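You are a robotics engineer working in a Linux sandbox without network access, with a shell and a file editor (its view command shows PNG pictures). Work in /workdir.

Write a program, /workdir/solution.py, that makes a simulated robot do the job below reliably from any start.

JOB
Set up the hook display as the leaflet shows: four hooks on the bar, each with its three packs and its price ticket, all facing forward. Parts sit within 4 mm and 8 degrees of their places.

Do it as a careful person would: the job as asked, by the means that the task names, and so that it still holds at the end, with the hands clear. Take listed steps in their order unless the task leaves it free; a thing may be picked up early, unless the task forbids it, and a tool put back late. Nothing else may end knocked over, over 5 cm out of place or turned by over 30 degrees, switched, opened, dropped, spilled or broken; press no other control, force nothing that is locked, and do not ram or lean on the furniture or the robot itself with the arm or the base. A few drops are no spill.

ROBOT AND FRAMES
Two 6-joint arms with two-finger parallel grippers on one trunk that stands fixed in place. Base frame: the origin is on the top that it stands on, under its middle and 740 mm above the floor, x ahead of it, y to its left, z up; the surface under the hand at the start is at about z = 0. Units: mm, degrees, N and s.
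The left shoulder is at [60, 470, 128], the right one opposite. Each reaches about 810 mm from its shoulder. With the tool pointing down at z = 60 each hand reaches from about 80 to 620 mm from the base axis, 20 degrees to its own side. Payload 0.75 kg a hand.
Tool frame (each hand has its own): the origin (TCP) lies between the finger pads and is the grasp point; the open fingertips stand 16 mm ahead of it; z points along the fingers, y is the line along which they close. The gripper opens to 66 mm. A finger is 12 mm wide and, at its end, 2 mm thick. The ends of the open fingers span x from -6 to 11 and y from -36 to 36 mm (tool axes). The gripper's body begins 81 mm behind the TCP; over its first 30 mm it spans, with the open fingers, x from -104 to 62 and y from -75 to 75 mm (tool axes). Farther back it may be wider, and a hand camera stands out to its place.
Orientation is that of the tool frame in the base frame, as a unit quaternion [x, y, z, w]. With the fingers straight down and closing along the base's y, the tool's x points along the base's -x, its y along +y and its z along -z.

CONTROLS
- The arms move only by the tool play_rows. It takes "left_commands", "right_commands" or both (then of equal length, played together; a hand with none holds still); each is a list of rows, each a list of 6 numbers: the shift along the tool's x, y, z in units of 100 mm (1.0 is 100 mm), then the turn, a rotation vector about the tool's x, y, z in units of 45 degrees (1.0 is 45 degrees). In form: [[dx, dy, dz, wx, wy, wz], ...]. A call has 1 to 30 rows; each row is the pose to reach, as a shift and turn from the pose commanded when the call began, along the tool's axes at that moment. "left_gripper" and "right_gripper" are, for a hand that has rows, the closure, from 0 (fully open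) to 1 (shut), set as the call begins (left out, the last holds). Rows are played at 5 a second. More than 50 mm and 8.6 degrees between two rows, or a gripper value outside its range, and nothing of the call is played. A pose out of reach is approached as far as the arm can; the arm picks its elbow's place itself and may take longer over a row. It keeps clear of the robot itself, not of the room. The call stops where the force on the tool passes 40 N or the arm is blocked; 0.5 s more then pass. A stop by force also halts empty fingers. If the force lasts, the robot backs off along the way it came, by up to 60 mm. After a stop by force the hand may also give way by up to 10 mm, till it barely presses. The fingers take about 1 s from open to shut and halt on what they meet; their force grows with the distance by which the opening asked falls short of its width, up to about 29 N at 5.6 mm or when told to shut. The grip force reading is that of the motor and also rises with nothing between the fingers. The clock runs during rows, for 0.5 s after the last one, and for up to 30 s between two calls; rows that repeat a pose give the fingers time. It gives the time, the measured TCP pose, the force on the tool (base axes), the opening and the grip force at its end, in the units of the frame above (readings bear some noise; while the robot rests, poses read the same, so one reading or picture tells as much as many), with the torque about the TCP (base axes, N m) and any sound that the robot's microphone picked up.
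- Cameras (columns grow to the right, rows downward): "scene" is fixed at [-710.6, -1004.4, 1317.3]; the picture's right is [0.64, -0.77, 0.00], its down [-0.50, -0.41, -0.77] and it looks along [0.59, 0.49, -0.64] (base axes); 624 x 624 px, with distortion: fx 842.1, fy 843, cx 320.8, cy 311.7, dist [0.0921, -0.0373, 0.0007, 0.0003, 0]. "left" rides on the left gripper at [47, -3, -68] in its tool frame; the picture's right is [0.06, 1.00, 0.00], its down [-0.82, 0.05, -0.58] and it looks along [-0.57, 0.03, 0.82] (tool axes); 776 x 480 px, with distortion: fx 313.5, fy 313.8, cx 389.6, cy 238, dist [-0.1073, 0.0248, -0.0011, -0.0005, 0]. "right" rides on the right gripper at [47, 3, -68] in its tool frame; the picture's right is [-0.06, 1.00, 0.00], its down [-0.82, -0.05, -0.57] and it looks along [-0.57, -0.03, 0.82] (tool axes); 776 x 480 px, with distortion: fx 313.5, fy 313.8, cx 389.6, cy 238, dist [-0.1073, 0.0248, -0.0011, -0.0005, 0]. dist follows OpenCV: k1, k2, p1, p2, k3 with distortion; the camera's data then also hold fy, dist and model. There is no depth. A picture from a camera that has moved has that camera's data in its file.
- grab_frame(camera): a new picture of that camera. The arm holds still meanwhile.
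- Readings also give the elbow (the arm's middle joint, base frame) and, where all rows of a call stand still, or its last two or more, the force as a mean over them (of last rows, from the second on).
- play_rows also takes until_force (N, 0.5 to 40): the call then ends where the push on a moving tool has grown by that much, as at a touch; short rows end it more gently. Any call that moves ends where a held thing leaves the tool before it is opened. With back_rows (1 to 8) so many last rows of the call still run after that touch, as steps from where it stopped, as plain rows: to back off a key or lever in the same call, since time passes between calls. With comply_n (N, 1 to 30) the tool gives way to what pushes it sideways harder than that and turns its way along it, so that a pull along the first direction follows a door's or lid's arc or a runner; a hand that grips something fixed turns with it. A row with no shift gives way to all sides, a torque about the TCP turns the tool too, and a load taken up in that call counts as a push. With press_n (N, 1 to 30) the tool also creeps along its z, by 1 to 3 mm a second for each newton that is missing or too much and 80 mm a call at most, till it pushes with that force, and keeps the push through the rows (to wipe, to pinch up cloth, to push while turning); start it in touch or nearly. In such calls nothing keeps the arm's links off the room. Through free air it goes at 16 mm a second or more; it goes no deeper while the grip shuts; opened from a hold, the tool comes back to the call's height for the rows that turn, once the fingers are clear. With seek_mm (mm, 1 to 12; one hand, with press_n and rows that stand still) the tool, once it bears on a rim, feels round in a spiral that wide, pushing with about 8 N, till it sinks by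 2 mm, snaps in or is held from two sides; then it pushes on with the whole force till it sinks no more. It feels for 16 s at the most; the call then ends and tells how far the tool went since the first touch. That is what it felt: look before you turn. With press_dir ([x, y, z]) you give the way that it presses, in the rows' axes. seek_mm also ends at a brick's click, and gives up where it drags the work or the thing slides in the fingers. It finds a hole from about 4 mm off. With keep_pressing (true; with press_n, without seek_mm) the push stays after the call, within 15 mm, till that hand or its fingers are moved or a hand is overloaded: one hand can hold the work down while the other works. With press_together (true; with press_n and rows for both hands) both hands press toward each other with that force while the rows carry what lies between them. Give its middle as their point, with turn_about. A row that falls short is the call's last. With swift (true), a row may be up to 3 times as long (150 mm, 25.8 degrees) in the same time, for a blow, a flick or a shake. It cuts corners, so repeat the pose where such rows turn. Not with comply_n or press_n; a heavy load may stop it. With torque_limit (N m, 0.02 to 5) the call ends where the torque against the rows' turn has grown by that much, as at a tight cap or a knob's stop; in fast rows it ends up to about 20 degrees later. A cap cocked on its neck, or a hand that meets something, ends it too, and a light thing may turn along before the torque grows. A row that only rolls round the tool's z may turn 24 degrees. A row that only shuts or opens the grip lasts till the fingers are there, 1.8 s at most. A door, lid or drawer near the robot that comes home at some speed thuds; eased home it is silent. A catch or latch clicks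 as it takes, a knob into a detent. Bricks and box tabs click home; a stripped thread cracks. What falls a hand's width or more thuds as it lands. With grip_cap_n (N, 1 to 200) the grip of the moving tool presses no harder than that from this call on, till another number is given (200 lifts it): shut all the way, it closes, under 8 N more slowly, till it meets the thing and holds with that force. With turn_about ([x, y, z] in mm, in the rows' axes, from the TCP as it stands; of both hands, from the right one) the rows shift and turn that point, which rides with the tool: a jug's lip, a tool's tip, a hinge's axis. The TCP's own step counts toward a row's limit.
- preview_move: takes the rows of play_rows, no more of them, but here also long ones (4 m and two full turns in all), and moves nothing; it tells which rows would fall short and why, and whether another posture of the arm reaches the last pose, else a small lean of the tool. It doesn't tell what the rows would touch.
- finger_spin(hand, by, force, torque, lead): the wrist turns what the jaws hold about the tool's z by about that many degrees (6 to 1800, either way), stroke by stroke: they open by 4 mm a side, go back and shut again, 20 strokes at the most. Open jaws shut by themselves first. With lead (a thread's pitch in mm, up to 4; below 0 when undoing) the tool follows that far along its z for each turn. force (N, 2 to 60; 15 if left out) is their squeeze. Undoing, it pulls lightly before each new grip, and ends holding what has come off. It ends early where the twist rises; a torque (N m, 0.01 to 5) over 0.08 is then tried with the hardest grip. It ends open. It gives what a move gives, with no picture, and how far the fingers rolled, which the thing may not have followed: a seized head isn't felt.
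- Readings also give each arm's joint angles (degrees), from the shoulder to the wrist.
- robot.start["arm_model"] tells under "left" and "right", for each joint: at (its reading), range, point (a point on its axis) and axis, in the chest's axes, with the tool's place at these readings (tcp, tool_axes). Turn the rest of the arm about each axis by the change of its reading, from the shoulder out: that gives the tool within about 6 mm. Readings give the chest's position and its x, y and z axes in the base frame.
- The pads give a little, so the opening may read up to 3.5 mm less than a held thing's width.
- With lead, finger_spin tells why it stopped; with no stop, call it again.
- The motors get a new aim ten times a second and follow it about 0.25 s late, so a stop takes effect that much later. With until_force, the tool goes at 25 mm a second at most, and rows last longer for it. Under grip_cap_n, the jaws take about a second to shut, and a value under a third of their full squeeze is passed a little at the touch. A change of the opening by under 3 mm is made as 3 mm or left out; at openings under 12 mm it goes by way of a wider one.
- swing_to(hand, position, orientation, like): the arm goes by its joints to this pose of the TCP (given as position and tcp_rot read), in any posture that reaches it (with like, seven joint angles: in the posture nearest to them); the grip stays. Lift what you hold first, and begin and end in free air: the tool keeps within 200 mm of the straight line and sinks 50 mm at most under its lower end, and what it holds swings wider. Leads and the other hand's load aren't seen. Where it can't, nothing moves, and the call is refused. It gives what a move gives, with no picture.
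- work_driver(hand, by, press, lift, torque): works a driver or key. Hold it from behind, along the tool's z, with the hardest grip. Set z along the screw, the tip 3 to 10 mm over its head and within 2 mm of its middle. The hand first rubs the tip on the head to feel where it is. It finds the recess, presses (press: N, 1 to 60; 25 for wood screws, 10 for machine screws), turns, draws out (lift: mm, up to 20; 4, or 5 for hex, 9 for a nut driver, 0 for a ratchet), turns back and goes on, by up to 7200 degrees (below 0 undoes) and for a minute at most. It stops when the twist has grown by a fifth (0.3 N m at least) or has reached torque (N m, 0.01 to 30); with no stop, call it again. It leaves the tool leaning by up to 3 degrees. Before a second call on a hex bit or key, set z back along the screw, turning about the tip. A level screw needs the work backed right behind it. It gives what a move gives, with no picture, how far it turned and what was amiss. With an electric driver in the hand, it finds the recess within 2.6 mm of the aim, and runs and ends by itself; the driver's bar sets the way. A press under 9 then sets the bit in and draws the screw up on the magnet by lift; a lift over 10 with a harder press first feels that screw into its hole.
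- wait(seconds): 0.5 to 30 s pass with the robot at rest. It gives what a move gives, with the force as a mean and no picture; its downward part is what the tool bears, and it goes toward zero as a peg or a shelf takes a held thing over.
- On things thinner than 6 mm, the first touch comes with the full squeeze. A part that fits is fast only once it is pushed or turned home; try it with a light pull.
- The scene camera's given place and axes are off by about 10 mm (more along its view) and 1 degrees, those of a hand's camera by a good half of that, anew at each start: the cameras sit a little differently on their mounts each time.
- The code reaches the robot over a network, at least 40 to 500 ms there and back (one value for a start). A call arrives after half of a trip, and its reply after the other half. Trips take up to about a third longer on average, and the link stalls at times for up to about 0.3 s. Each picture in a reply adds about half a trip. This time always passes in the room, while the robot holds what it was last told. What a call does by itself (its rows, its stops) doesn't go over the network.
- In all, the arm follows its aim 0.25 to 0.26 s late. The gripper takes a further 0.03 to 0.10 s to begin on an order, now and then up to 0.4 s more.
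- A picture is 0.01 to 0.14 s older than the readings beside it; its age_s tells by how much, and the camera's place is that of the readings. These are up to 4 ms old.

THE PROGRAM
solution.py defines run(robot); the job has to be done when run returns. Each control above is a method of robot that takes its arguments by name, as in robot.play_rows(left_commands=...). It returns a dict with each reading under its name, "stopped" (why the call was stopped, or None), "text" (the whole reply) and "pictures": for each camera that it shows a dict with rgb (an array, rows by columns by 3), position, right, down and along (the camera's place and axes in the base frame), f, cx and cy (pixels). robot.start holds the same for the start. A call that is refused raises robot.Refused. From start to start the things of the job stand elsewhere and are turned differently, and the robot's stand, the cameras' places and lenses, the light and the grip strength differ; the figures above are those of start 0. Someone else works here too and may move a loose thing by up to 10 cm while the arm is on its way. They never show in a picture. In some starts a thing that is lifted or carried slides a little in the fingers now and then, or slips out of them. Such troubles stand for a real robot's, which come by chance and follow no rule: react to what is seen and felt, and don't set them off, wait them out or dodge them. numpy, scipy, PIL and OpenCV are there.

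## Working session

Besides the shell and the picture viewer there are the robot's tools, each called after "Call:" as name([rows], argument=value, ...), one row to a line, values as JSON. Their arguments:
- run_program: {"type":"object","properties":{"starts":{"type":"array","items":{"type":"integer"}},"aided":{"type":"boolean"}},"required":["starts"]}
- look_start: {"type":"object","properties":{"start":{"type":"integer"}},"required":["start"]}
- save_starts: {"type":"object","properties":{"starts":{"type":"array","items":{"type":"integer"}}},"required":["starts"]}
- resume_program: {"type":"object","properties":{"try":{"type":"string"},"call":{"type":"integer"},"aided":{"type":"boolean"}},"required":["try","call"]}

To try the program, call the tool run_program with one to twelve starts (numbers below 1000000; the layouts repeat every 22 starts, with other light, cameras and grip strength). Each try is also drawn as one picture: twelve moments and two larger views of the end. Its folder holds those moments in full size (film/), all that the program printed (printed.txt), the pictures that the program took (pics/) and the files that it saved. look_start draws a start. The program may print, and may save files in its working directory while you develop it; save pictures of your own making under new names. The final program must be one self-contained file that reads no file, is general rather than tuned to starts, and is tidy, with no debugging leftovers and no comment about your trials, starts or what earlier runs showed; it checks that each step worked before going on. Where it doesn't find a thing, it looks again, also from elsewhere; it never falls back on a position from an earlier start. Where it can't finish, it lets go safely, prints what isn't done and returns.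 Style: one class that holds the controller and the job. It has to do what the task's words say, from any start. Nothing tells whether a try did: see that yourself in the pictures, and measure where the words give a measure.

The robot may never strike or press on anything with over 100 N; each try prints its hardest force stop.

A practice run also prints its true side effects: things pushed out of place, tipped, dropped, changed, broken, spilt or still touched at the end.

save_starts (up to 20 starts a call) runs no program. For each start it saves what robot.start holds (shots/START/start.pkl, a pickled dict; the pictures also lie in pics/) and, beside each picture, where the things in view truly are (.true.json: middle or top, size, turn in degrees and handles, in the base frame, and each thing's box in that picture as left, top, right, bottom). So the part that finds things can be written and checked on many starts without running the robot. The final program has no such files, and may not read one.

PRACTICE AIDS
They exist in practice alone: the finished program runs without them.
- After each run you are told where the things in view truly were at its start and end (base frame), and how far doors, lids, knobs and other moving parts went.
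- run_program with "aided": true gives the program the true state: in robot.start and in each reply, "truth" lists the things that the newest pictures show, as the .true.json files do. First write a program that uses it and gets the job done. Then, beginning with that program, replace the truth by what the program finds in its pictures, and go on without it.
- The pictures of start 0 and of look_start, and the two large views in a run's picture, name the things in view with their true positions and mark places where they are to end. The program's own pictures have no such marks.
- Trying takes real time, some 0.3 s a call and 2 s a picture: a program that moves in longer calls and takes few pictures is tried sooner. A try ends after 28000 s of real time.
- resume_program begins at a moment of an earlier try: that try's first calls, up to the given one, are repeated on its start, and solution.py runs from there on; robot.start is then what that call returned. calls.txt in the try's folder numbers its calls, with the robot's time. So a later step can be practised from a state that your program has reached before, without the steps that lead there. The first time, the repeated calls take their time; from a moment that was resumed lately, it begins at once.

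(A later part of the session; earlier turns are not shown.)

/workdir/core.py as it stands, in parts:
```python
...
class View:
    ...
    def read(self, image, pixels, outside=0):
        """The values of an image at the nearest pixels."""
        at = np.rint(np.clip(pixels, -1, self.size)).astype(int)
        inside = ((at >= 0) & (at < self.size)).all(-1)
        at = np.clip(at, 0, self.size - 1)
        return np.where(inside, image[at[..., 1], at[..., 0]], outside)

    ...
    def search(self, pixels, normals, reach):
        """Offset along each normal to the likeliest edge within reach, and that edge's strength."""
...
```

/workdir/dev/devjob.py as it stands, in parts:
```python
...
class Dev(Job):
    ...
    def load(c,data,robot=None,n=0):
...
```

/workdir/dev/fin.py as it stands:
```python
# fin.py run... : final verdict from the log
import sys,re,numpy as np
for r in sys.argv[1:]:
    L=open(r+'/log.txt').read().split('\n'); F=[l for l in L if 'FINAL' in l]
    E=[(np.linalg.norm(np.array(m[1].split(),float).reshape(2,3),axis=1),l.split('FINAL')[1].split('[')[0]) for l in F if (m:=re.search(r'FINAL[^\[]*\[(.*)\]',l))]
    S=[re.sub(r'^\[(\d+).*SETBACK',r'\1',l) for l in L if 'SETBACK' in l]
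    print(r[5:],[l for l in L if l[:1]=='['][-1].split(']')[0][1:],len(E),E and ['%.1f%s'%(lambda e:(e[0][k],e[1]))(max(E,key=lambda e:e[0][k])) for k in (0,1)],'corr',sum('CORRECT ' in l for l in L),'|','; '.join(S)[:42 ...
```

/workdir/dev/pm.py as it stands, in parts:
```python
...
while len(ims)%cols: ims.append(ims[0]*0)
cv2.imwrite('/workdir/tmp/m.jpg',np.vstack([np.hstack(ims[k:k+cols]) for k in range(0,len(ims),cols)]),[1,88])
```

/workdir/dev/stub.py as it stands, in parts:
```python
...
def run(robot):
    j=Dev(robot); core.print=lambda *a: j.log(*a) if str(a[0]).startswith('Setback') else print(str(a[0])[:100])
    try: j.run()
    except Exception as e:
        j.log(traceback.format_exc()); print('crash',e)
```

Call:
run_program(starts=[101,112,115,122,123,110,111,114,117,121,124,126], aided=true)

```text
start 101: the program ran to its end; ended at 197 s after 73 calls; force stops 0; side effects: none; picture: runs/040_start101/film.png
truly, at the start (base frame, mm): display hook middle [378.0, 469.0, 23.0], turned 158.0 degrees; green price ticket middle [412.0, -428.0, 27.0], turned -90.0 degrees; scourer pack middle [332.0, -333.0, 52.0], turned -137.0 degrees; scourer pack middle [510.0, 306.0, 52.0], turned -104.0 degrees; scourer pack middle [354.0, -72.0, 52.0], turned -129.0 degrees; display hook middle [61.0, 325.0, 23.0], turned -98.0 degrees; blue price ticket middle [412.0, -332.0, 27.0], turned -90.0 degrees; rim block pack middle [405.0, 106.0, 62.0], turned -82.0 degrees; rim block pack middle [301.0, 48.0, 62.0], turned 15.0 degrees; rim block pack middle [268.0, 343.0, 62.0], turned 54.0 degrees; display hook middle [260.0, 483.0, 23.0], turned -101.0 degrees; red price ticket middle [468.0, -428.0, 27.0], turned -90.0 degrees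; lint sheet pack middle [220.0, -334.0, 67.0], turned -169.0 degrees; lint sheet pack middle [237.0, 111.0, 67.0], turned -164.0 degrees; lint sheet pack middle [461.0, 557.0, 67.0], turned -42.0 degrees; display hook middle [582.0, 331.0, 23.0], turned 18.0 degrees
truly, at the end (base frame, mm): display hook middle [378.0, 469.0, 23.0], turned 158.0 degrees; green price ticket middle [412.0, -428.0, 27.0], turned -90.0 degrees; scourer pack middle [332.0, -333.0, 52.0], turned -137.0 degrees; scourer pack middle [510.0, 306.0, 52.0], turned -104.0 degrees; scourer pack middle [354.0, -72.0, 52.0], turned -129.0 degrees; display hook middle [61.0, 325.0, 23.0], turned -98.0 degrees; blue price ticket middle [258.0, -458.0, 2.0], turned -1.0 degrees; rim block pack middle [405.0, 106.0, 62.0], turned -82.0 degrees; rim block pack middle [301.0, 48.0, 62.0], turned 15.0 degrees; rim block pack middle [268.0, 343.0, 62.0], turned 54.0 degrees; display hook middle [205.0, 546.0, 16.0], turned -92.0 degrees; red price ticket middle [468.0, -428.0, 27.0], turned -90.0 degrees; lint sheet pack middle [220.0, -334.0, 67.0], turned -169.0 degrees; lint sheet pack middle [237.0, 111.0, 67.0], turned -164.0 degrees; lint sheet pack middle [461.0, 557.0, 67.0], turned -42.0 degrees; display hook middle [582.0, 331.0, 23.0], turned 18.0 degrees
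Not done: hook 1, hook 2, hook 3, hook 4, green pack 1, blue pack 1, red pack 1, yellow pack 1, gree

start 112: the program ran to its end; ended at 1613 s after 748 calls; force stops 0; side effects: none; picture: runs/040_start112/film.png
truly, at the start (base frame, mm): display hook middle [235.0, 391.0, 23.0], turned 110.0 degrees; green price ticket middle [412.0, -428.0, 27.0], turned -90.0 degrees; scourer pack middle [228.0, -83.0, 52.0], turned -132.0 degrees; scourer pack middle [173.0, 72.0, 52.0], turned 144.0 degrees; scourer pack middle [156.0, -113.0, 52.0], turned -72.0 degrees; display hook middle [632.0, 121.0, 23.0], turned 26.0 degrees; blue price ticket middle [412.0, -332.0, 27.0], turned -90.0 degrees; rim block pack middle [339.0, 345.0, 62.0], turned -117.0 degrees; rim block pack middle [268.0, 23.0, 62.0], turned 168.0 degrees; rim block pack middle [403.0, 296.0, 62.0], turned -116.0 degrees; display hook middle [389.0, -23.0, 23.0], turned -132.0 degrees; red price ticket middle [468.0, -428.0, 27.0], turned -90.0 degrees; lint sheet pack middle [336.0, -483.0, 67.0], turned 67.0 degrees; lint sheet pack middle [201.0, 153.0, 67.0], turned 164.0 degrees; lint sheet pack middle [590.0, 267.0, 67.0], turned -105.0 degrees; display hook middle [509.0, 26.0, 23.0], turned 18.0 degrees
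truly, at the end (base frame, mm): display hook middle [384.0, -149.0, 196.0], turned -90.0 degrees; green price ticket middle [433.0, 119.0, 232.0], turned -90.0 degrees; scourer pack middle [383.0, 119.0, 147.0], turned -90.0 degrees; scourer pack middle [411.0, 119.0, 147.0], turned -90.0 degrees; scourer pack middle [354.0, 119.0, 147.0], turned -90.0 degrees; display hook middle [384.0, 30.0, 196.0], turned -90.0 degrees; blue price ticket middle [433.0, 30.0, 232.0], turned -90.0 degrees; rim block pack middle [384.0, 30.0, 137.0], turned -90.0 degrees; rim block pack middle [410.0, 30.0, 137.0], turned -90.0 degrees; rim block pack middle [354.0, 30.0, 137.0], turned -90.0 degrees; display hook middle [384.0, -60.0, 196.0], turned -90.0 degrees; red price ticket middle [433.0, -59.0, 232.0], turned -90.0 degrees; lint sheet pack middle [382.0, -60.0, 132.0], turned -90.0 degrees; lint sheet pack middle [354.0, -60.0, 132.0], turned -90.0 degrees; lint sheet pack middle [410.0, -60.0, 132.0], turned -90.0 degrees; display hook middle [384.0, 119.0, 196.0], turned -90.0 degrees
The display is set up.

start 115: the program ran to its end; ended at 1396 s after 775 calls; force stops 0; side effects: none; picture: runs/040_start115/film.png
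truly, at the start (base frame, mm): display hook middle [247.0, 404.0, 23.0], turned -88.0 degrees; green price ticket middle [412.0, -528.0, 27.0], turned -90.0 degrees; scourer pack middle [224.0, -148.0, 52.0], turned -170.0 degrees; scourer pack middle [118.0, -44.0, 52.0], turned -22.0 degrees; scourer pack middle [284.0, -594.0, 52.0], turned -10.0 degrees; display hook middle [393.0, 335.0, 23.0], turned 50.0 degrees; blue price ticket middle [412.0, -432.0, 27.0], turned -90.0 degrees; rim block pack middle [357.0, -69.0, 62.0], turned -13.0 degrees; rim block pack middle [395.0, -192.0, 62.0], turned -170.0 degrees; rim block pack middle [268.0, -29.0, 62.0], turned 86.0 degrees; display hook middle [319.0, 36.0, 23.0], turned -173.0 degrees; red price ticket middle [468.0, -528.0, 27.0], turned -90.0 degrees; lint sheet pack middle [226.0, -534.0, 67.0], turned -1.0 degrees; lint sheet pack middle [511.0, 264.0, 67.0], turned 80.0 degrees; lint sheet pack middle [328.0, 204.0, 67.0], turned -85.0 degrees; display hook middle [633.0, 442.0, 23.0], turned 134.0 degrees
truly, at the end (base frame, mm): display hook middle [384.0, 20.0, 196.0], turned -90.0 degrees; green price ticket middle [434.0, 20.0, 232.0], turned -90.0 degrees; scourer pack middle [355.0, 20.0, 147.0], turned -90.0 degrees; scourer pack middle [382.0, 20.0, 147.0], turned -90.0 degrees; scourer pack middle [410.0, 20.0, 147.0], turned -90.0 degrees; display hook middle [384.0, -70.0, 196.0], turned -90.0 degrees; blue price ticket middle [433.0, -69.0, 232.0], turned -90.0 degrees; rim block pack middle [411.0, -70.0, 137.0], turned -90.0 degrees; rim block pack middle [382.0, -70.0, 137.0], turned -90.0 degrees; rim block pack middle [353.0, -70.0, 137.0], turned -90.0 degrees; display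 hook middle [384.0, -160.0, 196.0], turned -90.0 degrees; red price ticket middle [434.0, -160.0, 232.0], turned -90.0 degrees; lint sheet pack middle [411.0, -160.0, 132.0], turned -90.0 degrees; lint sheet pack middle [354.0, -160.0, 132.0], turned -90.0 degrees; lint sheet pack middle [383.0, -160.0, 132.0], turned -90.0 degrees; display hook middle [384.0, -250.0, 196.0], turned -90.0 degrees
The display is set up.

start 122: the program ran to its end; ended at 1643 s after 837 calls; force stops 0; side effects: none; picture: runs/040_start122/film.png
truly, at the start (base frame, mm): display hook middle [314.0, 616.0, 23.0], turned 150.0 degrees; green price ticket middle [412.0, -328.0, 27.0], turned -90.0 degrees; scourer pack middle [361.0, -173.0, 52.0], turned -41.0 degrees; scourer pack middle [340.0, 61.0, 52.0], turned 127.0 degrees; scourer pack middle [183.0, -72.0, 52.0], turned -70.0 degrees; display hook middle [621.0, 313.0, 23.0], turned 89.0 degrees; blue price ticket middle [412.0, -232.0, 27.0], turned -90.0 degrees; rim block pack middle [171.0, 163.0, 62.0], turned -101.0 degrees; rim block pack middle [142.0, -238.0, 62.0], turned -50.0 degrees; rim block pack middle [153.0, 572.0, 62.0], turned -115.0 degrees; display hook middle [189.0, 333.0, 23.0], turned -163.0 degrees; red price ticket middle [468.0, -328.0, 27.0], turned -90.0 degrees; lint sheet pack middle [404.0, -394.0, 67.0], turned 32.0 degrees; lint sheet pack middle [432.0, 496.0, 67.0], turned -157.0 degrees; lint sheet pack middle [425.0, 646.0, 67.0], turned -142.0 degrees; display hook middle [571.0, 87.0, 23.0], turned -74.0 degrees
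truly, at the end (base frame, mm): display hook middle [384.0, 41.0, 196.0], turned -90.0 degrees; green price ticket middle [433.0, 218.0, 232.0], turned -90.0 degrees; scourer pack middle [355.0, 218.0, 147.0], turned -90.0 degrees; scourer pack middle [410.0, 218.0, 147.0], turned -90.0 degrees; scourer pack middle [382.0, 218.0, 147.0], turned -90.0 degrees; display hook middle [384.0, -50.0, 196.0], turned -90.0 degrees; blue price ticket middle [433.0, 129.0, 232.0], turned -89.0 degrees; rim block pack middle [410.0, 129.0, 137.0], turned -90.0 degrees; rim block pack middle [382.0, 129.0, 137.0], turned -90.0 degrees; rim block pack middle [354.0, 129.0, 137.0], turned -90.0 degrees; display hook middle [384.0, 129.0, 196.0], turned -90.0 degrees; red price ticket middle [432.0, 41.0, 232.0], turned -90.0 degrees; lint sheet pack middle [355.0, 41.0, 132.0], turned -90.0 degrees; lint sheet pack middle [382.0, 41.0, 132.0], turned -90.0 degrees; lint sheet pack middle [410.0, 41.0, 132.0], turned -90.0 degrees; display hook middle [384.0, 218.0, 196.0], turned -90.0 degrees
The display is set up.

start 123: the program ran to its end; ended at 1455 s after 759 calls; force stops 0; side effects: none; picture: runs/040_start123/film.png
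truly, at the start (base frame, mm): display hook middle [378.0, 469.0, 23.0], turned 158.0 degrees; green price ticket middle [412.0, -428.0, 27.0], turned -90.0 degrees; scourer pack middle [332.0, -333.0, 52.0], turned -137.0 degrees; scourer pack middle [510.0, 306.0, 52.0], turned -104.0 degrees; scourer pack middle [354.0, -72.0, 52.0], turned -129.0 degrees; display hook middle [61.0, 325.0, 23.0], turned -98.0 degrees; blue price ticket middle [412.0, -332.0, 27.0], turned -90.0 degrees; rim block pack middle [405.0, 106.0, 62.0], turned -82.0 degrees; rim block pack middle [301.0, 48.0, 62.0], turned 15.0 degrees; rim block pack middle [268.0, 343.0, 62.0], turned 54.0 degrees; display hook middle [260.0, 483.0, 23.0], turned -101.0 degrees; red price ticket middle [468.0, -428.0, 27.0], turned -90.0 degrees; lint sheet pack middle [220.0, -334.0, 67.0], turned -169.0 degrees; lint sheet pack middle [237.0, 111.0, 67.0], turned -164.0 degrees; lint sheet pack middle [461.0, 557.0, 67.0], turned -42.0 degrees; display hook middle [582.0, 331.0, 23.0], turned 18.0 degrees
truly, at the end (base frame, mm): display hook middle [384.0, 30.0, 196.0], turned -90.0 degrees; green price ticket middle [434.0, 120.0, 232.0], turned -90.0 degrees; scourer pack middle [355.0, 120.0, 147.0], turned -90.0 degrees; scourer pack middle [382.0, 120.0, 147.0], turned -90.0 degrees; scourer pack middle [410.0, 120.0, 147.0], turned -90.0 degrees; display hook middle [384.0, -59.0, 196.0], turned -90.0 degrees; blue price ticket middle [433.0, 30.0, 232.0], turned -89.0 degrees; rim block pack middle [382.0, 30.0, 137.0], turned -90.0 degrees; rim block pack middle [354.0, 31.0, 137.0], turned -88.0 degrees; rim block pack middle [411.0, 30.0, 137.0], turned -90.0 degrees; display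 hook middle [384.0, 120.0, 196.0], turned -90.0 degrees; red price ticket middle [433.0, -59.0, 232.0], turned -90.0 degrees; lint sheet pack middle [408.0, -59.0, 132.0], turned -90.0 degrees; lint sheet pack middle [353.0, -59.0, 132.0], turned -90.0 degrees; lint sheet pack middle [382.0, -59.0, 132.0], turned -90.0 degrees; display hook middle [384.0, -150.0, 196.0], turned -90.0 degrees
The display is set up.

start 110: the program ran to its end; ended at 1589 s after 758 calls; force stops 0; side effects: none; picture: runs/040_start110/film.png
truly, at the start (base frame, mm): display hook middle [604.0, 237.0, 23.0], turned -105.0 degrees; green price ticket middle [412.0, -428.0, 27.0], turned -90.0 degrees; scourer pack middle [70.0, -324.0, 52.0], turned -51.0 degrees; scourer pack middle [161.0, -34.0, 52.0], turned -92.0 degrees; scourer pack middle [202.0, -127.0, 52.0], turned 69.0 degrees; display hook middle [269.0, 310.0, 23.0], turned 23.0 degrees; blue price ticket middle [412.0, -332.0, 27.0], turned -90.0 degrees; rim block pack middle [361.0, 434.0, 62.0], turned 140.0 degrees; rim block pack middle [339.0, 0.0, 62.0], turned 133.0 degrees; rim block pack middle [259.0, 432.0, 62.0], turned 94.0 degrees; display hook middle [77.0, 172.0, 23.0], turned -74.0 degrees; red price ticket middle [468.0, -428.0, 27.0], turned -90.0 degrees; lint sheet pack middle [248.0, -274.0, 67.0], turned -112.0 degrees; lint sheet pack middle [153.0, 322.0, 67.0], turned -76.0 degrees; lint sheet pack middle [425.0, 407.0, 67.0], turned 55.0 degrees; display hook middle [302.0, 99.0, 23.0], turned 38.0 degrees
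truly, at the end (base frame, mm): display hook middle [384.0, 31.0, 196.0], turned -90.0 degrees; green price ticket middle [433.0, 121.0, 232.0], turned -90.0 degrees; scourer pack middle [381.0, 120.0, 147.0], turned -90.0 degrees; scourer pack middle [410.0, 120.0, 147.0], turned -90.0 degrees; scourer pack middle [355.0, 120.0, 147.0], turned -90.0 degrees; display hook middle [384.0, -58.0, 196.0], turned -90.0 degrees; blue price ticket middle [432.0, 31.0, 232.0], turned -90.0 degrees; rim block pack middle [354.0, 31.0, 137.0], turned -90.0 degrees; rim block pack middle [410.0, 31.0, 137.0], turned -90.0 degrees; rim block pack middle [382.0, 31.0, 137.0], turned -90.0 degrees; display hook middle [384.0, -150.0, 196.0], turned -90.0 degrees; red price ticket middle [433.0, -58.0, 232.0], turned -91.0 degrees; lint sheet pack middle [410.0, -58.0, 132.0], turned -90.0 degrees; lint sheet pack middle [382.0, -58.0, 132.0], turned -90.0 degrees; lint sheet pack middle [355.0, -58.0, 132.0], turned -90.0 degrees; display hook middle [384.0, 120.0, 196.0], turned -90.0 degrees
The display is set up.

start 111: the program ran to its end; ended at 1602 s after 760 calls; force stops 0; side effects: none; picture: runs/040_start111/film.png
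truly, at the start (base frame, mm): display hook middle [320.0, 439.0, 23.0], turned -81.0 degrees; green price ticket middle [362.0, -378.0, 27.0], turned -90.0 degrees; scourer pack middle [320.0, -93.0, 52.0], turned 78.0 degrees; scourer pack middle [618.0, 314.0, 52.0], turned -78.0 degrees; scourer pack middle [185.0, -135.0, 52.0], turned 164.0 degrees; display hook middle [593.0, 441.0, 23.0], turned 37.0 degrees; blue price ticket middle [362.0, -282.0, 27.0], turned -90.0 degrees; rim block pack middle [291.0, 80.0, 62.0], turned 120.0 degrees; rim block pack middle [336.0, -13.0, 62.0], turned 71.0 degrees; rim block pack middle [279.0, 352.0, 62.0], turned 118.0 degrees; display hook middle [67.0, 287.0, 23.0], turned -172.0 degrees; red price ticket middle [418.0, -378.0, 27.0], turned -90.0 degrees; lint sheet pack middle [179.0, -361.0, 67.0], turned 74.0 degrees; lint sheet pack middle [238.0, -63.0, 67.0], turned -138.0 degrees; lint sheet pack middle [195.0, 570.0, 67.0], turned -150.0 degrees; display hook middle [553.0, 214.0, 23.0], turned 82.0 degrees
truly, at the end (base frame, mm): display hook middle [334.0, -100.0, 196.0], turned -90.0 degrees; green price ticket middle [384.0, 168.0, 232.0], turned -90.0 degrees; scourer pack middle [332.0, 169.0, 147.0], turned -90.0 degrees; scourer pack middle [361.0, 169.0, 147.0], turned -90.0 degrees; scourer pack middle [303.0, 169.0, 147.0], turned -90.0 degrees; display hook middle [334.0, -9.0, 196.0], turned -90.0 degrees; blue price ticket middle [383.0, 80.0, 232.0], turned -89.0 degrees; rim block pack middle [360.0, 80.0, 137.0], turned -90.0 degrees; rim block pack middle [304.0, 80.0, 137.0], turned -90.0 degrees; rim block pack middle [332.0, 80.0, 137.0], turned -90.0 degrees; display hook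 middle [334.0, 169.0, 196.0], turned -90.0 degrees; red price ticket middle [382.0, -9.0, 232.0], turned -90.0 degrees; lint sheet pack middle [361.0, -9.0, 132.0], turned -90.0 degrees; lint sheet pack middle [304.0, -9.0, 132.0], turned -90.0 degrees; lint sheet pack middle [332.0, -9.0, 132.0], turned -90.0 degrees; display hook middle [334.0, 80.0, 196.0], turned -90.0 degrees
The display is set up.

start 114: the program ran to its end; ended at 1412 s after 766 calls; force stops 0; side effects: none; picture: runs/040_start114/film.png
truly, at the start (base frame, mm): display hook middle [429.0, 436.0, 23.0], turned 68.0 degrees; green price ticket middle [362.0, -478.0, 27.0], turned -90.0 degrees; scourer pack middle [317.0, -372.0, 52.0], turned -114.0 degrees; scourer pack middle [263.0, 303.0, 52.0], turned 105.0 degrees; scourer pack middle [215.0, -72.0, 52.0], turned -27.0 degrees; display hook middle [445.0, 343.0, 23.0], turned 79.0 degrees; blue price ticket middle [362.0, -382.0, 27.0], turned -90.0 degrees; rim block pack middle [315.0, -110.0, 62.0], turned -111.0 degrees; rim block pack middle [236.0, -609.0, 62.0], turned 103.0 degrees; rim block pack middle [204.0, 381.0, 62.0], turned -30.0 degrees; display hook middle [522.0, 241.0, 15.0], turned 78.0 degrees; red price ticket middle [418.0, -478.0, 27.0], turned -90.0 degrees; lint sheet pack middle [312.0, -193.0, 67.0], turned 122.0 degrees; lint sheet pack middle [184.0, 252.0, 67.0], turned 84.0 degrees; lint sheet pack middle [80.0, 253.0, 67.0], turned 121.0 degrees; display hook middle [596.0, -88.0, 23.0], turned 158.0 degrees
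truly, at the end (base frame, mm): display hook middle [334.0, 70.0, 196.0], turned -90.0 degrees; green price ticket middle [384.0, 70.0, 232.0], turned -90.0 degrees; scourer pack middle [305.0, 70.0, 147.0], turned -90.0 degrees; scourer pack middle [360.0, 70.0, 147.0], turned -90.0 degrees; scourer pack middle [333.0, 70.0, 147.0], turned -90.0 degrees; display hook middle [334.0, -19.0, 196.0], turned -90.0 degrees; blue price ticket middle [383.0, -19.0, 232.0], turned -90.0 degrees; rim block pack middle [360.0, -19.0, 137.0], turned -90.0 degrees; rim block pack middle [332.0, -19.0, 137.0], turned -90.0 degrees; rim block pack middle [303.0, -19.0, 137.0], turned -90.0 degrees; display hook middle [334.0, -110.0, 196.0], turned -90.0 degrees; red price ticket middle [383.0, -110.0, 232.0], turned -91.0 degrees; lint sheet pack middle [360.0, -110.0, 132.0], turned -90.0 degrees; lint sheet pack middle [331.0, -110.0, 132.0], turned -90.0 degrees; lint sheet pack middle [304.0, -110.0, 132.0], turned -90.0 degrees; display hook middle [334.0, -200.0, 196.0], turned -90.0 degrees
The display is set up.

start 117: the program ran to its end; ended at 1433 s after 804 calls; force stops 0; side effects: none; picture: runs/040_start117/film.png
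truly, at the start (base frame, mm): display hook middle [43.0, 175.0, 23.0], turned -90.0 degrees; green price ticket middle [412.0, -528.0, 27.0], turned -90.0 degrees; scourer pack middle [504.0, -515.0, 52.0], turned -90.0 degrees; scourer pack middle [120.0, 344.0, 52.0], turned -28.0 degrees; scourer pack middle [515.0, -280.0, 52.0], turned -178.0 degrees; display hook middle [324.0, -41.0, 23.0], turned -11.0 degrees; blue price ticket middle [412.0, -432.0, 27.0], turned -90.0 degrees; rim block pack middle [619.0, 62.0, 62.0], turned 175.0 degrees; rim block pack middle [573.0, -163.0, 62.0], turned -63.0 degrees; rim block pack middle [342.0, 347.0, 62.0], turned 31.0 degrees; display hook middle [528.0, 58.0, 23.0], turned -155.0 degrees; red price ticket middle [468.0, -528.0, 27.0], turned -90.0 degrees; lint sheet pack middle [226.0, -411.0, 67.0], turned 74.0 degrees; lint sheet pack middle [225.0, 100.0, 67.0], turned 93.0 degrees; lint sheet pack middle [357.0, 413.0, 67.0], turned -55.0 degrees; display hook middle [301.0, 183.0, 23.0], turned -30.0 degrees
truly, at the end (base frame, mm): display hook middle [384.0, -69.0, 196.0], turned -90.0 degrees; green price ticket middle [433.0, 19.0, 232.0], turned -90.0 degrees; scourer pack middle [410.0, 19.0, 147.0], turned -90.0 degrees; scourer pack middle [383.0, 19.0, 147.0], turned -90.0 degrees; scourer pack middle [354.0, 19.0, 147.0], turned -90.0 degrees; display hook middle [384.0, -160.0, 196.0], turned -90.0 degrees; blue price ticket middle [433.0, -69.0, 232.0], turned -91.0 degrees; rim block pack middle [410.0, -69.0, 137.0], turned -90.0 degrees; rim block pack middle [382.0, -69.0, 137.0], turned -90.0 degrees; rim block pack middle [353.0, -69.0, 137.0], turned -90.0 degrees; display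 hook middle [384.0, 19.0, 196.0], turned -90.0 degrees; red price ticket middle [433.0, -160.0, 232.0], turned -90.0 degrees; lint sheet pack middle [410.0, -160.0, 132.0], turned -90.0 degrees; lint sheet pack middle [355.0, -160.0, 132.0], turned -90.0 degrees; lint sheet pack middle [383.0, -160.0, 132.0], turned -90.0 degrees; display hook middle [384.0, -249.0, 196.0], turned -90.0 degrees
The display is set up.

start 121: the program ran to its end; ended at 1630 s after 878 calls; force stops 0; side effects: none; picture: runs/040_start121/film.png
truly, at the start (base frame, mm): display hook middle [311.0, 441.0, 23.0], turned -171.0 degrees; green price ticket middle [412.0, -428.0, 27.0], turned -90.0 degrees; scourer pack middle [178.0, -397.0, 52.0], turned -92.0 degrees; scourer pack middle [169.0, 214.0, 52.0], turned -12.0 degrees; scourer pack middle [214.0, -57.0, 52.0], turned -155.0 degrees; display hook middle [477.0, 571.0, 23.0], turned 121.0 degrees; blue price ticket middle [412.0, -332.0, 27.0], turned -90.0 degrees; rim block pack middle [321.0, -6.0, 62.0], turned -123.0 degrees; rim block pack middle [308.0, -361.0, 62.0], turned -28.0 degrees; rim block pack middle [278.0, 334.0, 62.0], turned -48.0 degrees; display hook middle [578.0, 144.0, 23.0], turned -50.0 degrees; red price ticket middle [468.0, -428.0, 27.0], turned -90.0 degrees; lint sheet pack middle [331.0, -515.0, 67.0], turned -173.0 degrees; lint sheet pack middle [206.0, 153.0, 67.0], turned -173.0 degrees; lint sheet pack middle [631.0, 467.0, 67.0], turned 170.0 degrees; yellow price ticket middle [468.0, -332.0, 27.0], turned -90.0 degrees
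truly, at the end (base frame, mm): display hook middle [384.0, 30.0, 196.0], turned -90.0 degrees; green price ticket middle [433.0, 119.0, 232.0], turned -89.0 degrees; scourer pack middle [355.0, 119.0, 147.0], turned -90.0 degrees; scourer pack middle [382.0, 119.0, 147.0], turned -90.0 degrees; scourer pack middle [410.0, 119.0, 147.0], turned -90.0 degrees; display hook middle [384.0, -150.0, 196.0], turned -90.0 degrees; blue price ticket middle [433.0, 30.0, 232.0], turned -90.0 degrees; rim block pack middle [410.0, 30.0, 137.0], turned -90.0 degrees; rim block pack middle [355.0, 30.0, 137.0], turned -90.0 degrees; rim block pack middle [382.0, 30.0, 137.0], turned -90.0 degrees; display hook middle [384.0, -61.0, 196.0], turned -90.0 degrees; red price ticket middle [433.0, -62.0, 232.0], turned -91.0 degrees; lint sheet pack middle [409.0, -61.0, 132.0], turned -90.0 degrees; lint sheet pack middle [382.0, -61.0, 132.0], turned -90.0 degrees; lint sheet pack middle [355.0, -61.0, 132.0], turned -90.0 degrees; display hook middle [384.0, 119.0, 196.0], turned -90.0 degrees
The display is set up.

start 124: the program ran to its end; ended at 1352 s after 689 calls; force stops 0; side effects: none; picture: runs/040_start124/film.png
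truly, at the start (base frame, mm): display hook middle [438.0, 346.0, 50.0], turned 89.0 degrees; green price ticket middle [362.0, -478.0, 27.0], turned -90.0 degrees; scourer pack middle [268.0, -496.0, 52.0], turned 1.0 degrees; scourer pack middle [306.0, -18.0, 52.0], turned 142.0 degrees; scourer pack middle [212.0, -278.0, 52.0], turned -70.0 degrees; display hook middle [592.0, 259.0, 23.0], turned 1.0 degrees; blue price ticket middle [362.0, -382.0, 27.0], turned -90.0 degrees; rim block pack middle [231.0, 279.0, 62.0], turned 143.0 degrees; rim block pack middle [200.0, -545.0, 62.0], turned 53.0 degrees; rim block pack middle [76.0, 69.0, 62.0], turned -143.0 degrees; display hook middle [252.0, 441.0, 23.0], turned -150.0 degrees; red price ticket middle [418.0, -478.0, 27.0], turned -90.0 degrees; lint sheet pack middle [217.0, -155.0, 67.0], turned -20.0 degrees; lint sheet pack middle [174.0, 35.0, 67.0], turned 111.0 degrees; lint sheet pack middle [592.0, 384.0, 67.0], turned -85.0 degrees; display hook middle [353.0, 327.0, 23.0], turned 168.0 degrees
truly, at the end (base frame, mm): display hook middle [334.0, -110.0, 196.0], turned -90.0 degrees; green price ticket middle [383.0, 69.0, 232.0], turned -90.0 degrees; scourer pack middle [333.0, 69.0, 147.0], turned -90.0 degrees; scourer pack middle [360.0, 69.0, 147.0], turned -90.0 degrees; scourer pack middle [305.0, 69.0, 147.0], turned -90.0 degrees; display hook middle [334.0, -199.0, 196.0], turned -90.0 degrees; blue price ticket middle [383.0, -19.0, 232.0], turned -90.0 degrees; rim block pack middle [333.0, -19.0, 137.0], turned -90.0 degrees; rim block pack middle [360.0, -19.0, 137.0], turned -90.0 degrees; rim block pack middle [305.0, -19.0, 137.0], turned -90.0 degrees; display hook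 middle [334.0, -19.0, 196.0], turned -90.0 degrees; red price ticket middle [383.0, -110.0, 232.0], turned -90.0 degrees; lint sheet pack middle [359.0, -110.0, 132.0], turned -90.0 degrees; lint sheet pack middle [333.0, -110.0, 132.0], turned -90.0 degrees; lint sheet pack middle [303.0, -110.0, 132.0], turned -90.0 degrees; display hook middle [334.0, 69.0, 196.0], turned -90.0 degrees
The display is set up.

start 126: the program ran to its end; ended at 1512 s after 695 calls; force stops 0; side effects: none; picture: runs/040_start126/film.png
truly, at the start (base frame, mm): display hook middle [512.0, 446.0, 23.0], turned 62.0 degrees; green price ticket middle [412.0, -528.0, 27.0], turned -90.0 degrees; scourer pack middle [224.0, -406.0, 13.0], turned 70.0 degrees; scourer pack middle [213.0, -45.0, 52.0], turned -160.0 degrees; scourer pack middle [248.0, -290.0, 52.0], turned -84.0 degrees; display hook middle [560.0, -48.0, 23.0], turned -135.0 degrees; blue price ticket middle [412.0, -432.0, 27.0], turned -90.0 degrees; rim block pack middle [524.0, 263.0, 62.0], turned 20.0 degrees; rim block pack middle [354.0, -164.0, 62.0], turned 2.0 degrees; rim block pack middle [350.0, 214.0, 62.0], turned 25.0 degrees; display hook middle [232.0, 415.0, 23.0], turned -143.0 degrees; red price ticket middle [468.0, -528.0, 27.0], turned -90.0 degrees; lint sheet pack middle [279.0, -609.0, 67.0], turned 31.0 degrees; lint sheet pack middle [370.0, 143.0, 67.0], turned 42.0 degrees; lint sheet pack middle [140.0, 281.0, 67.0], turned 151.0 degrees; display hook middle [355.0, -67.0, 23.0], turned -121.0 degrees
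truly, at the end (base frame, mm): display hook middle [384.0, -250.0, 196.0], turned -90.0 degrees; green price ticket middle [433.0, 19.0, 232.0], turned -90.0 degrees; scourer pack middle [354.0, 19.0, 147.0], turned -90.0 degrees; scourer pack middle [381.0, 19.0, 147.0], turned -90.0 degrees; scourer pack middle [411.0, 19.0, 147.0], turned -90.0 degrees; display hook middle [384.0, -160.0, 196.0], turned -90.0 degrees; blue price ticket middle [433.0, -69.0, 232.0], turned -91.0 degrees; rim block pack middle [355.0, -70.0, 137.0], turned -90.0 degrees; rim block pack middle [410.0, -70.0, 137.0], turned -90.0 degrees; rim block pack middle [382.0, -70.0, 137.0], turned -90.0 degrees; display hook middle [384.0, 19.0, 196.0], turned -90.0 degrees; red price ticket middle [433.0, -160.0, 232.0], turned -91.0 degrees; lint sheet pack middle [410.0, -160.0, 132.0], turned -90.0 degrees; lint sheet pack middle [382.0, -160.0, 132.0], turned -90.0 degrees; lint sheet pack middle [354.0, -160.0, 132.0], turned -90.0 degrees; display hook middle [384.0, -70.0, 196.0], turned -90.0 degrees
The display is set up.
```

```bash
cd /workdir; python dev/fin.py runs/040*; ls runs/040_start112 runs/040_start112/film; ls runs/040_start112/pics | tail -4; python -c "
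import cv2,glob
for f in sorted(glob.glob('runs/040_start112/film/*.png'))[-4:]: print(f,cv2.imread(f).shape)"; ls dev
```

```text
040_start101 73 t197 r472 c69 0 [] corr 0 | 
040_start110 758 t1589 r2229 c194 20 ['3.0 red ticket ', '6.1 blue ticket '] corr 3 | 
040_start111 760 t1602 r2455 c283 20 ['3.0 hook 4 ', '5.4 red ticket '] corr 1 | 88 a blue pack slipped out of the left hand; 139 a green pack slipped out of the left hand
040_start112 748 t1613 r2369 c263 20 ['3.0 blue pack 3 ', '3.0 red ticket '] corr 3 | 
040_start114 766 t1412 r2249 c311 20 ['3.3 yellow pack 3 ', '2.6 blue ticket '] corr 2 | 
040_start115 775 t1396 r2067 c212 20 ['3.0 green pack 3 ', '2.7 blue ticket '] corr 6 | 167 a hook is not where it was
040_start117 804 t1433 r2211 c257 20 ['3.0 green pack 3 ', '2.4 blue ticket '] corr 3 | 
040_start121 878 t1630 r2485 c301 20 ['3.5 red pack 3 ', '2.6 blue ticket '] corr 6 | 61 a hook is not where it was
040_start122 837 t1643 r2383 c271 20 ['3.5 green pack 3 ', '4.4 red ticket '] corr 4 | 159 the hand no longer fits at a hook
040_start123 759 t1455 r2211 c244 20 ['3.0 green pack 3 ', '2.8 blue ticket '] corr 4 | 270 the fingers missed a hook
040_start124 689 t1352 r2114 c243 20 ['3.0 red pack 3 ', '2.4 yellow ticket '] corr 1 | 
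040_start126 695 t1512 r2138 c189 20 ['3.4 yellow pack 3 ', '5.4 red ticket '] corr 0 | 
runs/040_start112:
calls.txt
film
film.png
keys.txt
log.txt
ov
pics
printed.txt
solution.py
st

runs/040_start112/film:
00_0s.png
01_59s.png
02_101s.png
03_204s.png
04_290s.png
05_421s.png
06_528s.png
07_730s.png
08_996s.png
09_1291s.png
10_1436s.png
11_1613s.png
798_right.json
798_right.png
800_right.json
800_right.png
runs/040_start112/film/08_996s.png (400, 640, 3)
runs/040_start112/film/09_1291s.png (400, 640, 3)
runs/040_start112/film/10_1436s.png (400, 640, 3)
runs/040_start112/film/11_1613s.png (400, 640, 3)
__pycache__
acc.py
an1.py
an2.py
an3.py
an4.py
an5.py
build.sh
cal.py
cmp.py
col.py
colstat.py
devjob.py
dry.py
ev.sh
fcal.py
fin.py
fing.py
hand.py
hand2.py
hand3.py
hand4.py
hard.py
hookfit.py
inh2.py
inhand.py
lg.sh
lib.py
locstat.py
m.py
mc.py
mm.py
mont.py
off1.py
opt.py
opt2.py
par.sh
plot.py
plotall.py
pm.py
pm.sh
rect.py
replay.py
res.sh
see.py
shapes.py
slides.py
slotacc.py
st.py
st2.py
st3.py
stub.py
sub.py
tick.py
tk.py
tr.py
why.py
```

```bash
cd /workdir; cat dev/see.py; grep FINAL runs/040_start121/log.txt runs/040_start126/log.txt | sed 's/.*FINAL//' | paste - - ; cat runs/040_start112/pics/800_right.json; cat runs/040_start112/printed.txt
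```

```text
# see.py run x y z [n]: crops of the nearest looks at a point
from devjob import *
from replay import *
run=sys.argv[1]; p=np.array(sys.argv[2:5],float); n=int(sys.argv[5]) if len(sys.argv)>5 else 6
lo,hi=(map(int,sys.argv[6:8]) if len(sys.argv)>7 else (0,9999))
out=[]
for f in looks(run):
    if not lo<=int(f[-8:-4])<=hi: continue
    name,pic,st,tr=getlook(f); s=Dev.load(st)
    if s.bench is None: continue
    arm=s.arms[name=='right']; s.robot=Fake(); s.robot.pic=pic; v=Job.photograph(s,arm); v.pose=arm.tool@arm.mount
    if Bench.coverage(v,p[None],[])[0]>0:
        d=np.linalg.norm(p-v.eye); c=v.project(p)[0]; w=int(110*v.f/d)
        im=cv2.getRectSubPix(np.clip(255*(v.rgb[:,:,::-1]/255.)**(1/1.5),0,255).astype(np.uint8),(2*w,int(1.5*w)),tuple(map(float,c)))
        im=cv2.resize(im,(520,390),interpolation=cv2.INTER_CUBIC); cv2.putText(im,f[-8:-4],(5,20),0,.7,(0,255,255),2); out.append((d,im))
cv2.imwrite('tmp/m.jpg',grid([i for d,i in sorted(out,key=lambda o:o[0])[:n]],3))
 hook 1 [-0.4 -0.5 -1.7  0.  -2.1 -0.2] True	 hook 2 [-0.4  0.6 -1.7 -0.  -2.3  0.3] True
 hook 3 [-0.5 -1.3 -1.8 -0.  -2.   0.2] True	 hook 4 [-0.3  0.2 -1.8 -0.  -0.9 -0. ] True
 green pack 1 [-0.5 -1.7 -1.3  0.1 -0.1 -0.1] True	 blue pack 1 [ 0.6 -0.2 -1.6  0.2 -0.6 -0.1] True
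 red pack 1 [-1.1 -1.  -1.1 -0.   0.  -0.4] True	 yellow pack 1 [ 1.5  0.2 -0.9  0.  -0.1 -0.2] True
 green pack 2 [ 0.2 -1.  -2.1 -0.1  0.  -0. ] True	 blue pack 2 [-0.3  0.4 -2.2  0.   0.4 -0.1] True
 red pack 2 [-0.  -1.2 -1.8  0.3 -0.2 -0.2] True	 yellow pack 2 [ 1.2  0.4 -1.8  0.1  0.2 -0.1] True
 green pack 3 [ 1.5  0.2 -2.8  0.6 -0.2  0.2] True	 blue pack 3 [ 0.4 -0.1 -2.3  0.6 -0.6  0.1] True
 red pack 3 [ 1.7 -1.5 -2.7 -0.2 -0.1  0.5] True	 yellow pack 3 [ 0.5 -0.4 -2.7 -0.7 -0.2  0. ] True
 green ticket [-1.7 -0.1  0.2 -0.  -2.2 -0.8] True	 blue ticket [-1.7  0.4 -0.4  0.3 -2.6  0.3] True
 red ticket [-1.7 -1.   0.  -0.1 -1.9 -0.8] True	 yellow ticket [-2.1 -0.2 -0.   0.1 -1.4  0.6] True
 hook 1 [-0.4  0.2 -1.7 -0.  -2.1  0.1] True	 hook 2 [-0.3  0.5 -1.7 -0.  -2.2 -0.1] True
 hook 3 [-0.4 -0.1 -1.7  0.1 -2.1 -0. ] True	 hook 4 [-0.  -0.2 -1.5  0.  -1.5  0.2] True
 green pack 1 [ 0.4  0.5 -1.3  0.3 -0.3 -0.2] True	 blue pack 1 [ 0.6  0.6 -1.  -0.2 -0.1 -0.3] True
 red pack 1 [ 0.6 -0.3 -1.1 -0.1 -0.5 -0.1] True	 yellow pack 1 [ 1.   0.2 -0.9 -0.3 -0.2 -0.1] True
 green pack 2 [-0.3  0.6 -2.1  0.4 -0.1 -0.2] True	 blue pack 2 [-0.2  1.2 -2.   0.8  0.   0.2] True
 red pack 2 [ 0.3  0.2 -2.   0.2 -0.2  0. ] True	 yellow pack 2 [ 0.5 -0.3 -2.  -0.4 -0.4 -0.1] True
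 green pack 3 [-0.5 -0.5 -2.3  0.1 -0.1 -0.5] True	 blue pack 3 [ 0.7 -0.5 -2.6 -0.3 -0.2  0.1] True
 red pack 3 [ 0.5 -1.6 -1.8 -0.1 -0.  -0.8] True	 yellow pack 3 [ 1.2 -1.9 -2.6 -1.  -0.1 -0.2] True
 green ticket [-1.6 -0.2  0.3 -0.  -2.5  0.3] True	 blue ticket [-0.8  1.5 -0.3  0.  -3.  -1.3] True
 red ticket [-0.4 -0.2 -0.5 -0.2 -5.3 -1.2] True	 yellow ticket [-1.4  0.   0.1 -0.2 -2.   0.5] True
{"position": [413.1, -146.0, 343.8], "right": [-0.9726, 0.2321, 0.0122], "down": [0.1457, 0.5677, 0.8103], "along": [0.1812, 0.7898, -0.5859], "f": 313.5, "cx": 389.6, "cy": 238.0, "fy": 313.8, "dist": [-0.1073, 0.0248, -0.0011, -0.0005, 0], "model": "radial", "age_s": 0.022}The display is set up.
```

View /workdir/runs/040_start121/film.png

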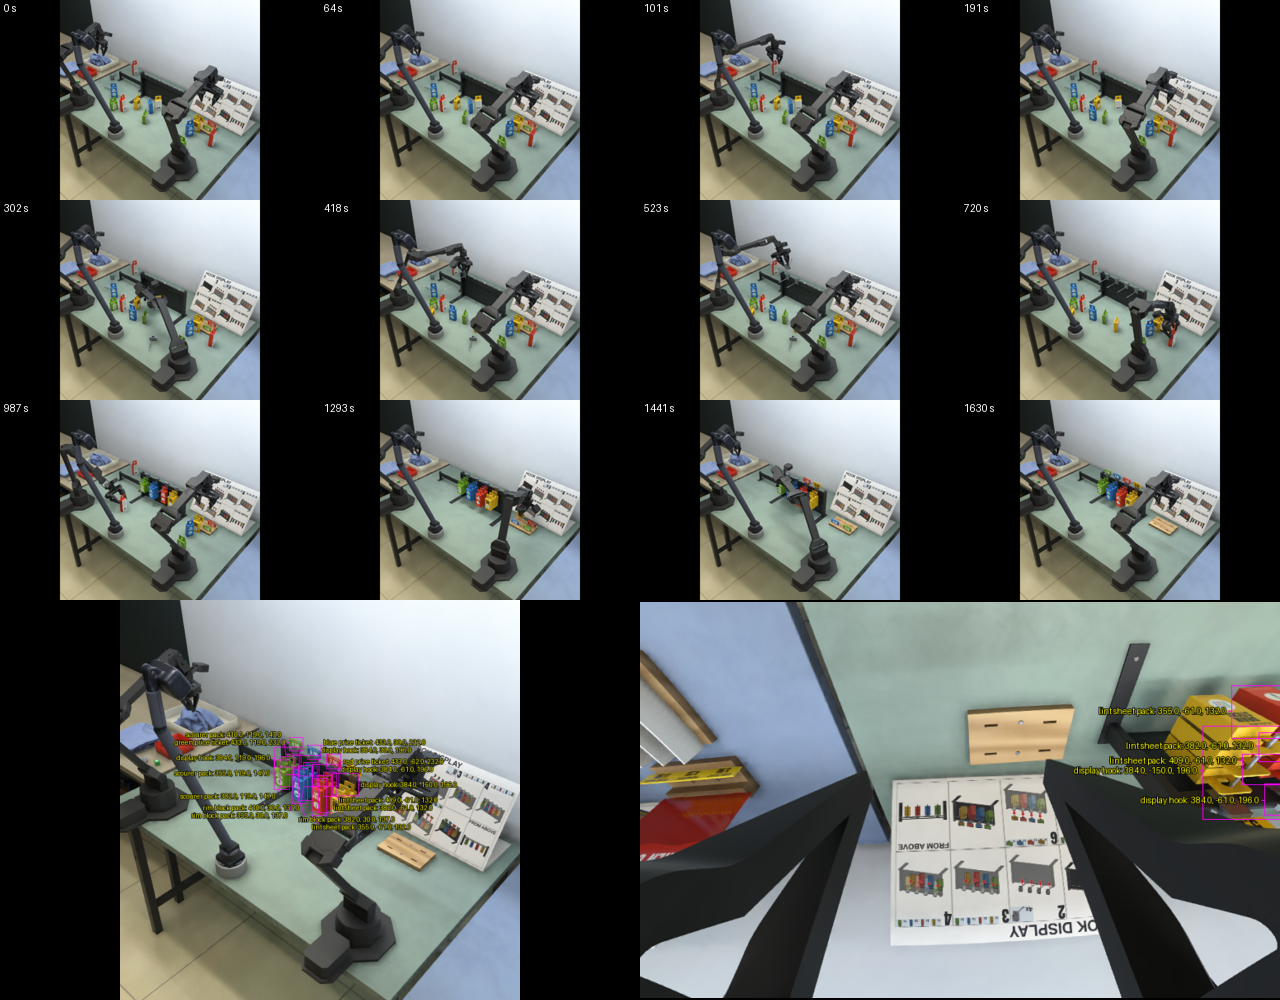

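```bash
cd /workdir; head -5 runs/040_start121/calls.txt | cut -c1-250; sed -n 400,404p runs/040_start121/calls.txt | cut -c1-250; ls runs/033_start64; cat > dev/yel.py <<'E'
# yel.py run... : front views of the yellow column, from the pictures alone (works for unaided runs) -> tmp/m.jpg
import sys,glob,json,cv2,numpy as np
ORG={0:(435,-15),1:(385,35),2:(435,-15),3:(435,-15),4:(385,-65),5:(435,-115),7:(435,-115),11:(435,-15),12:(435,85),13:(435,-15),14:(385,-65),16:(435,-115)}
import re,os
for f in glob.glob('/workdir/runs/0[2-9]*/log.txt'):
    m=re.search(r'ready True \[([^\]]*)\]',open(f).read(600))
    if m:
        x,y,_=map(float,m[1].split()); ORG.setdefault(int(f.split('start')[1].split('/')[0])%22,(round((x-35)/50)*50+35,round((y-35)/50)*50+35))
def sheet(run):
    ox,oy=ORG[int(run.split('start')[1])%22]; C=[]
    for f in sorted(glob.glob(run+'/pics/*_[lr]*.json'),key=lambda f:int(os.path.basename(f).split('_')[0])):
        if 'true' in f: continue
        p=json.load(open(f)); R=np.array([p['right'],p['down'],p['along']]); e=np.array(p['position'])
        c=np.array([ox-60,oy-135,165.]); l=R@(c-e); d=np.linalg.norm(l)
        if l[2]<60 or abs(l[0]/l[2])>1.15 or not -0.72<l[1]/l[2]<0.3 or d>460: continue
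        w=(c-e)/d
        if w[0]<0.12: continue
        r=np.cross(w,[0,0,1]); r/=np.linalg.norm(r); u=np.cross(w,r)
        g=np.stack(np.meshgrid(np.linspace(-55,55,132),np.linspace(-100,70,204)),-1)
        P=(c+g[...,:1]*r+g[...,1:]*u-e)@R.T; q=P[...,:2]/np.maximum(P[...,2:],1); r2=(q**2).sum(-1,keepdims=True)
        q=q*(1+p['dist'][0]*r2+p['dist'][1]*r2**2)*p['f']+[p['cx'],p['cy']]
        im=cv2.remap(cv2.imread(f[:-4]+'png'),q.astype(np.float32),None,cv2.INTER_CUBIC)
        h=cv2.cvtColor(im,cv2.COLOR_BGR2HSV)[70:150,35:97]; y=((abs(h[...,0]-22.)<7)&(h[...,1]>120)).mean()
        n=int(os.path.basename(f).split('_')[0])
        if y>0.12: C.append((n,w[0]/d*min(y,.4),im))
    N=10; lo,hi=C[0][0],C[-1][0]+1; lo=max(lo,hi*0.45); out=[]
    for k in range(N):
        c=[x for x in C if lo+(hi-lo)*k/N<=x[0]<lo+(hi-lo)*(k+1)/N]
        if c:
            n,_,im=max(c,key=lambda x:x[1]); im=np.clip(255*(im/255.)**.75,0,255).astype(np.uint8); cv2.putText(im,run.split('start')[1]+':'+str(n),(2,12),0,.42,(255,255,0),1); out.append(im)
    return np.hstack(out+[np.zeros_like(out[0])]*(N-len(out)))
cv2.imwrite('/workdir/tmp/m.jpg',np.vstack([sheet(r.rstrip('/')) for r in sys.argv[1:]]),[1,92])
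E
python dev/yel.py runs/040_start11[01245]
```

```text
1 1.4 s play_rows
2 4.2 s play_rows
3 4.4 s grab_frame
4 7.6 s play_rows
5 8.8 s play_rows
400 827.7 s play_rows
401 828.6 s play_rows
402 829.9 s play_rows
403 831.6 s play_rows
404 831.7 s grab_frame
calls.txt
film
film.png
pics
printed.txt
solution.py
```

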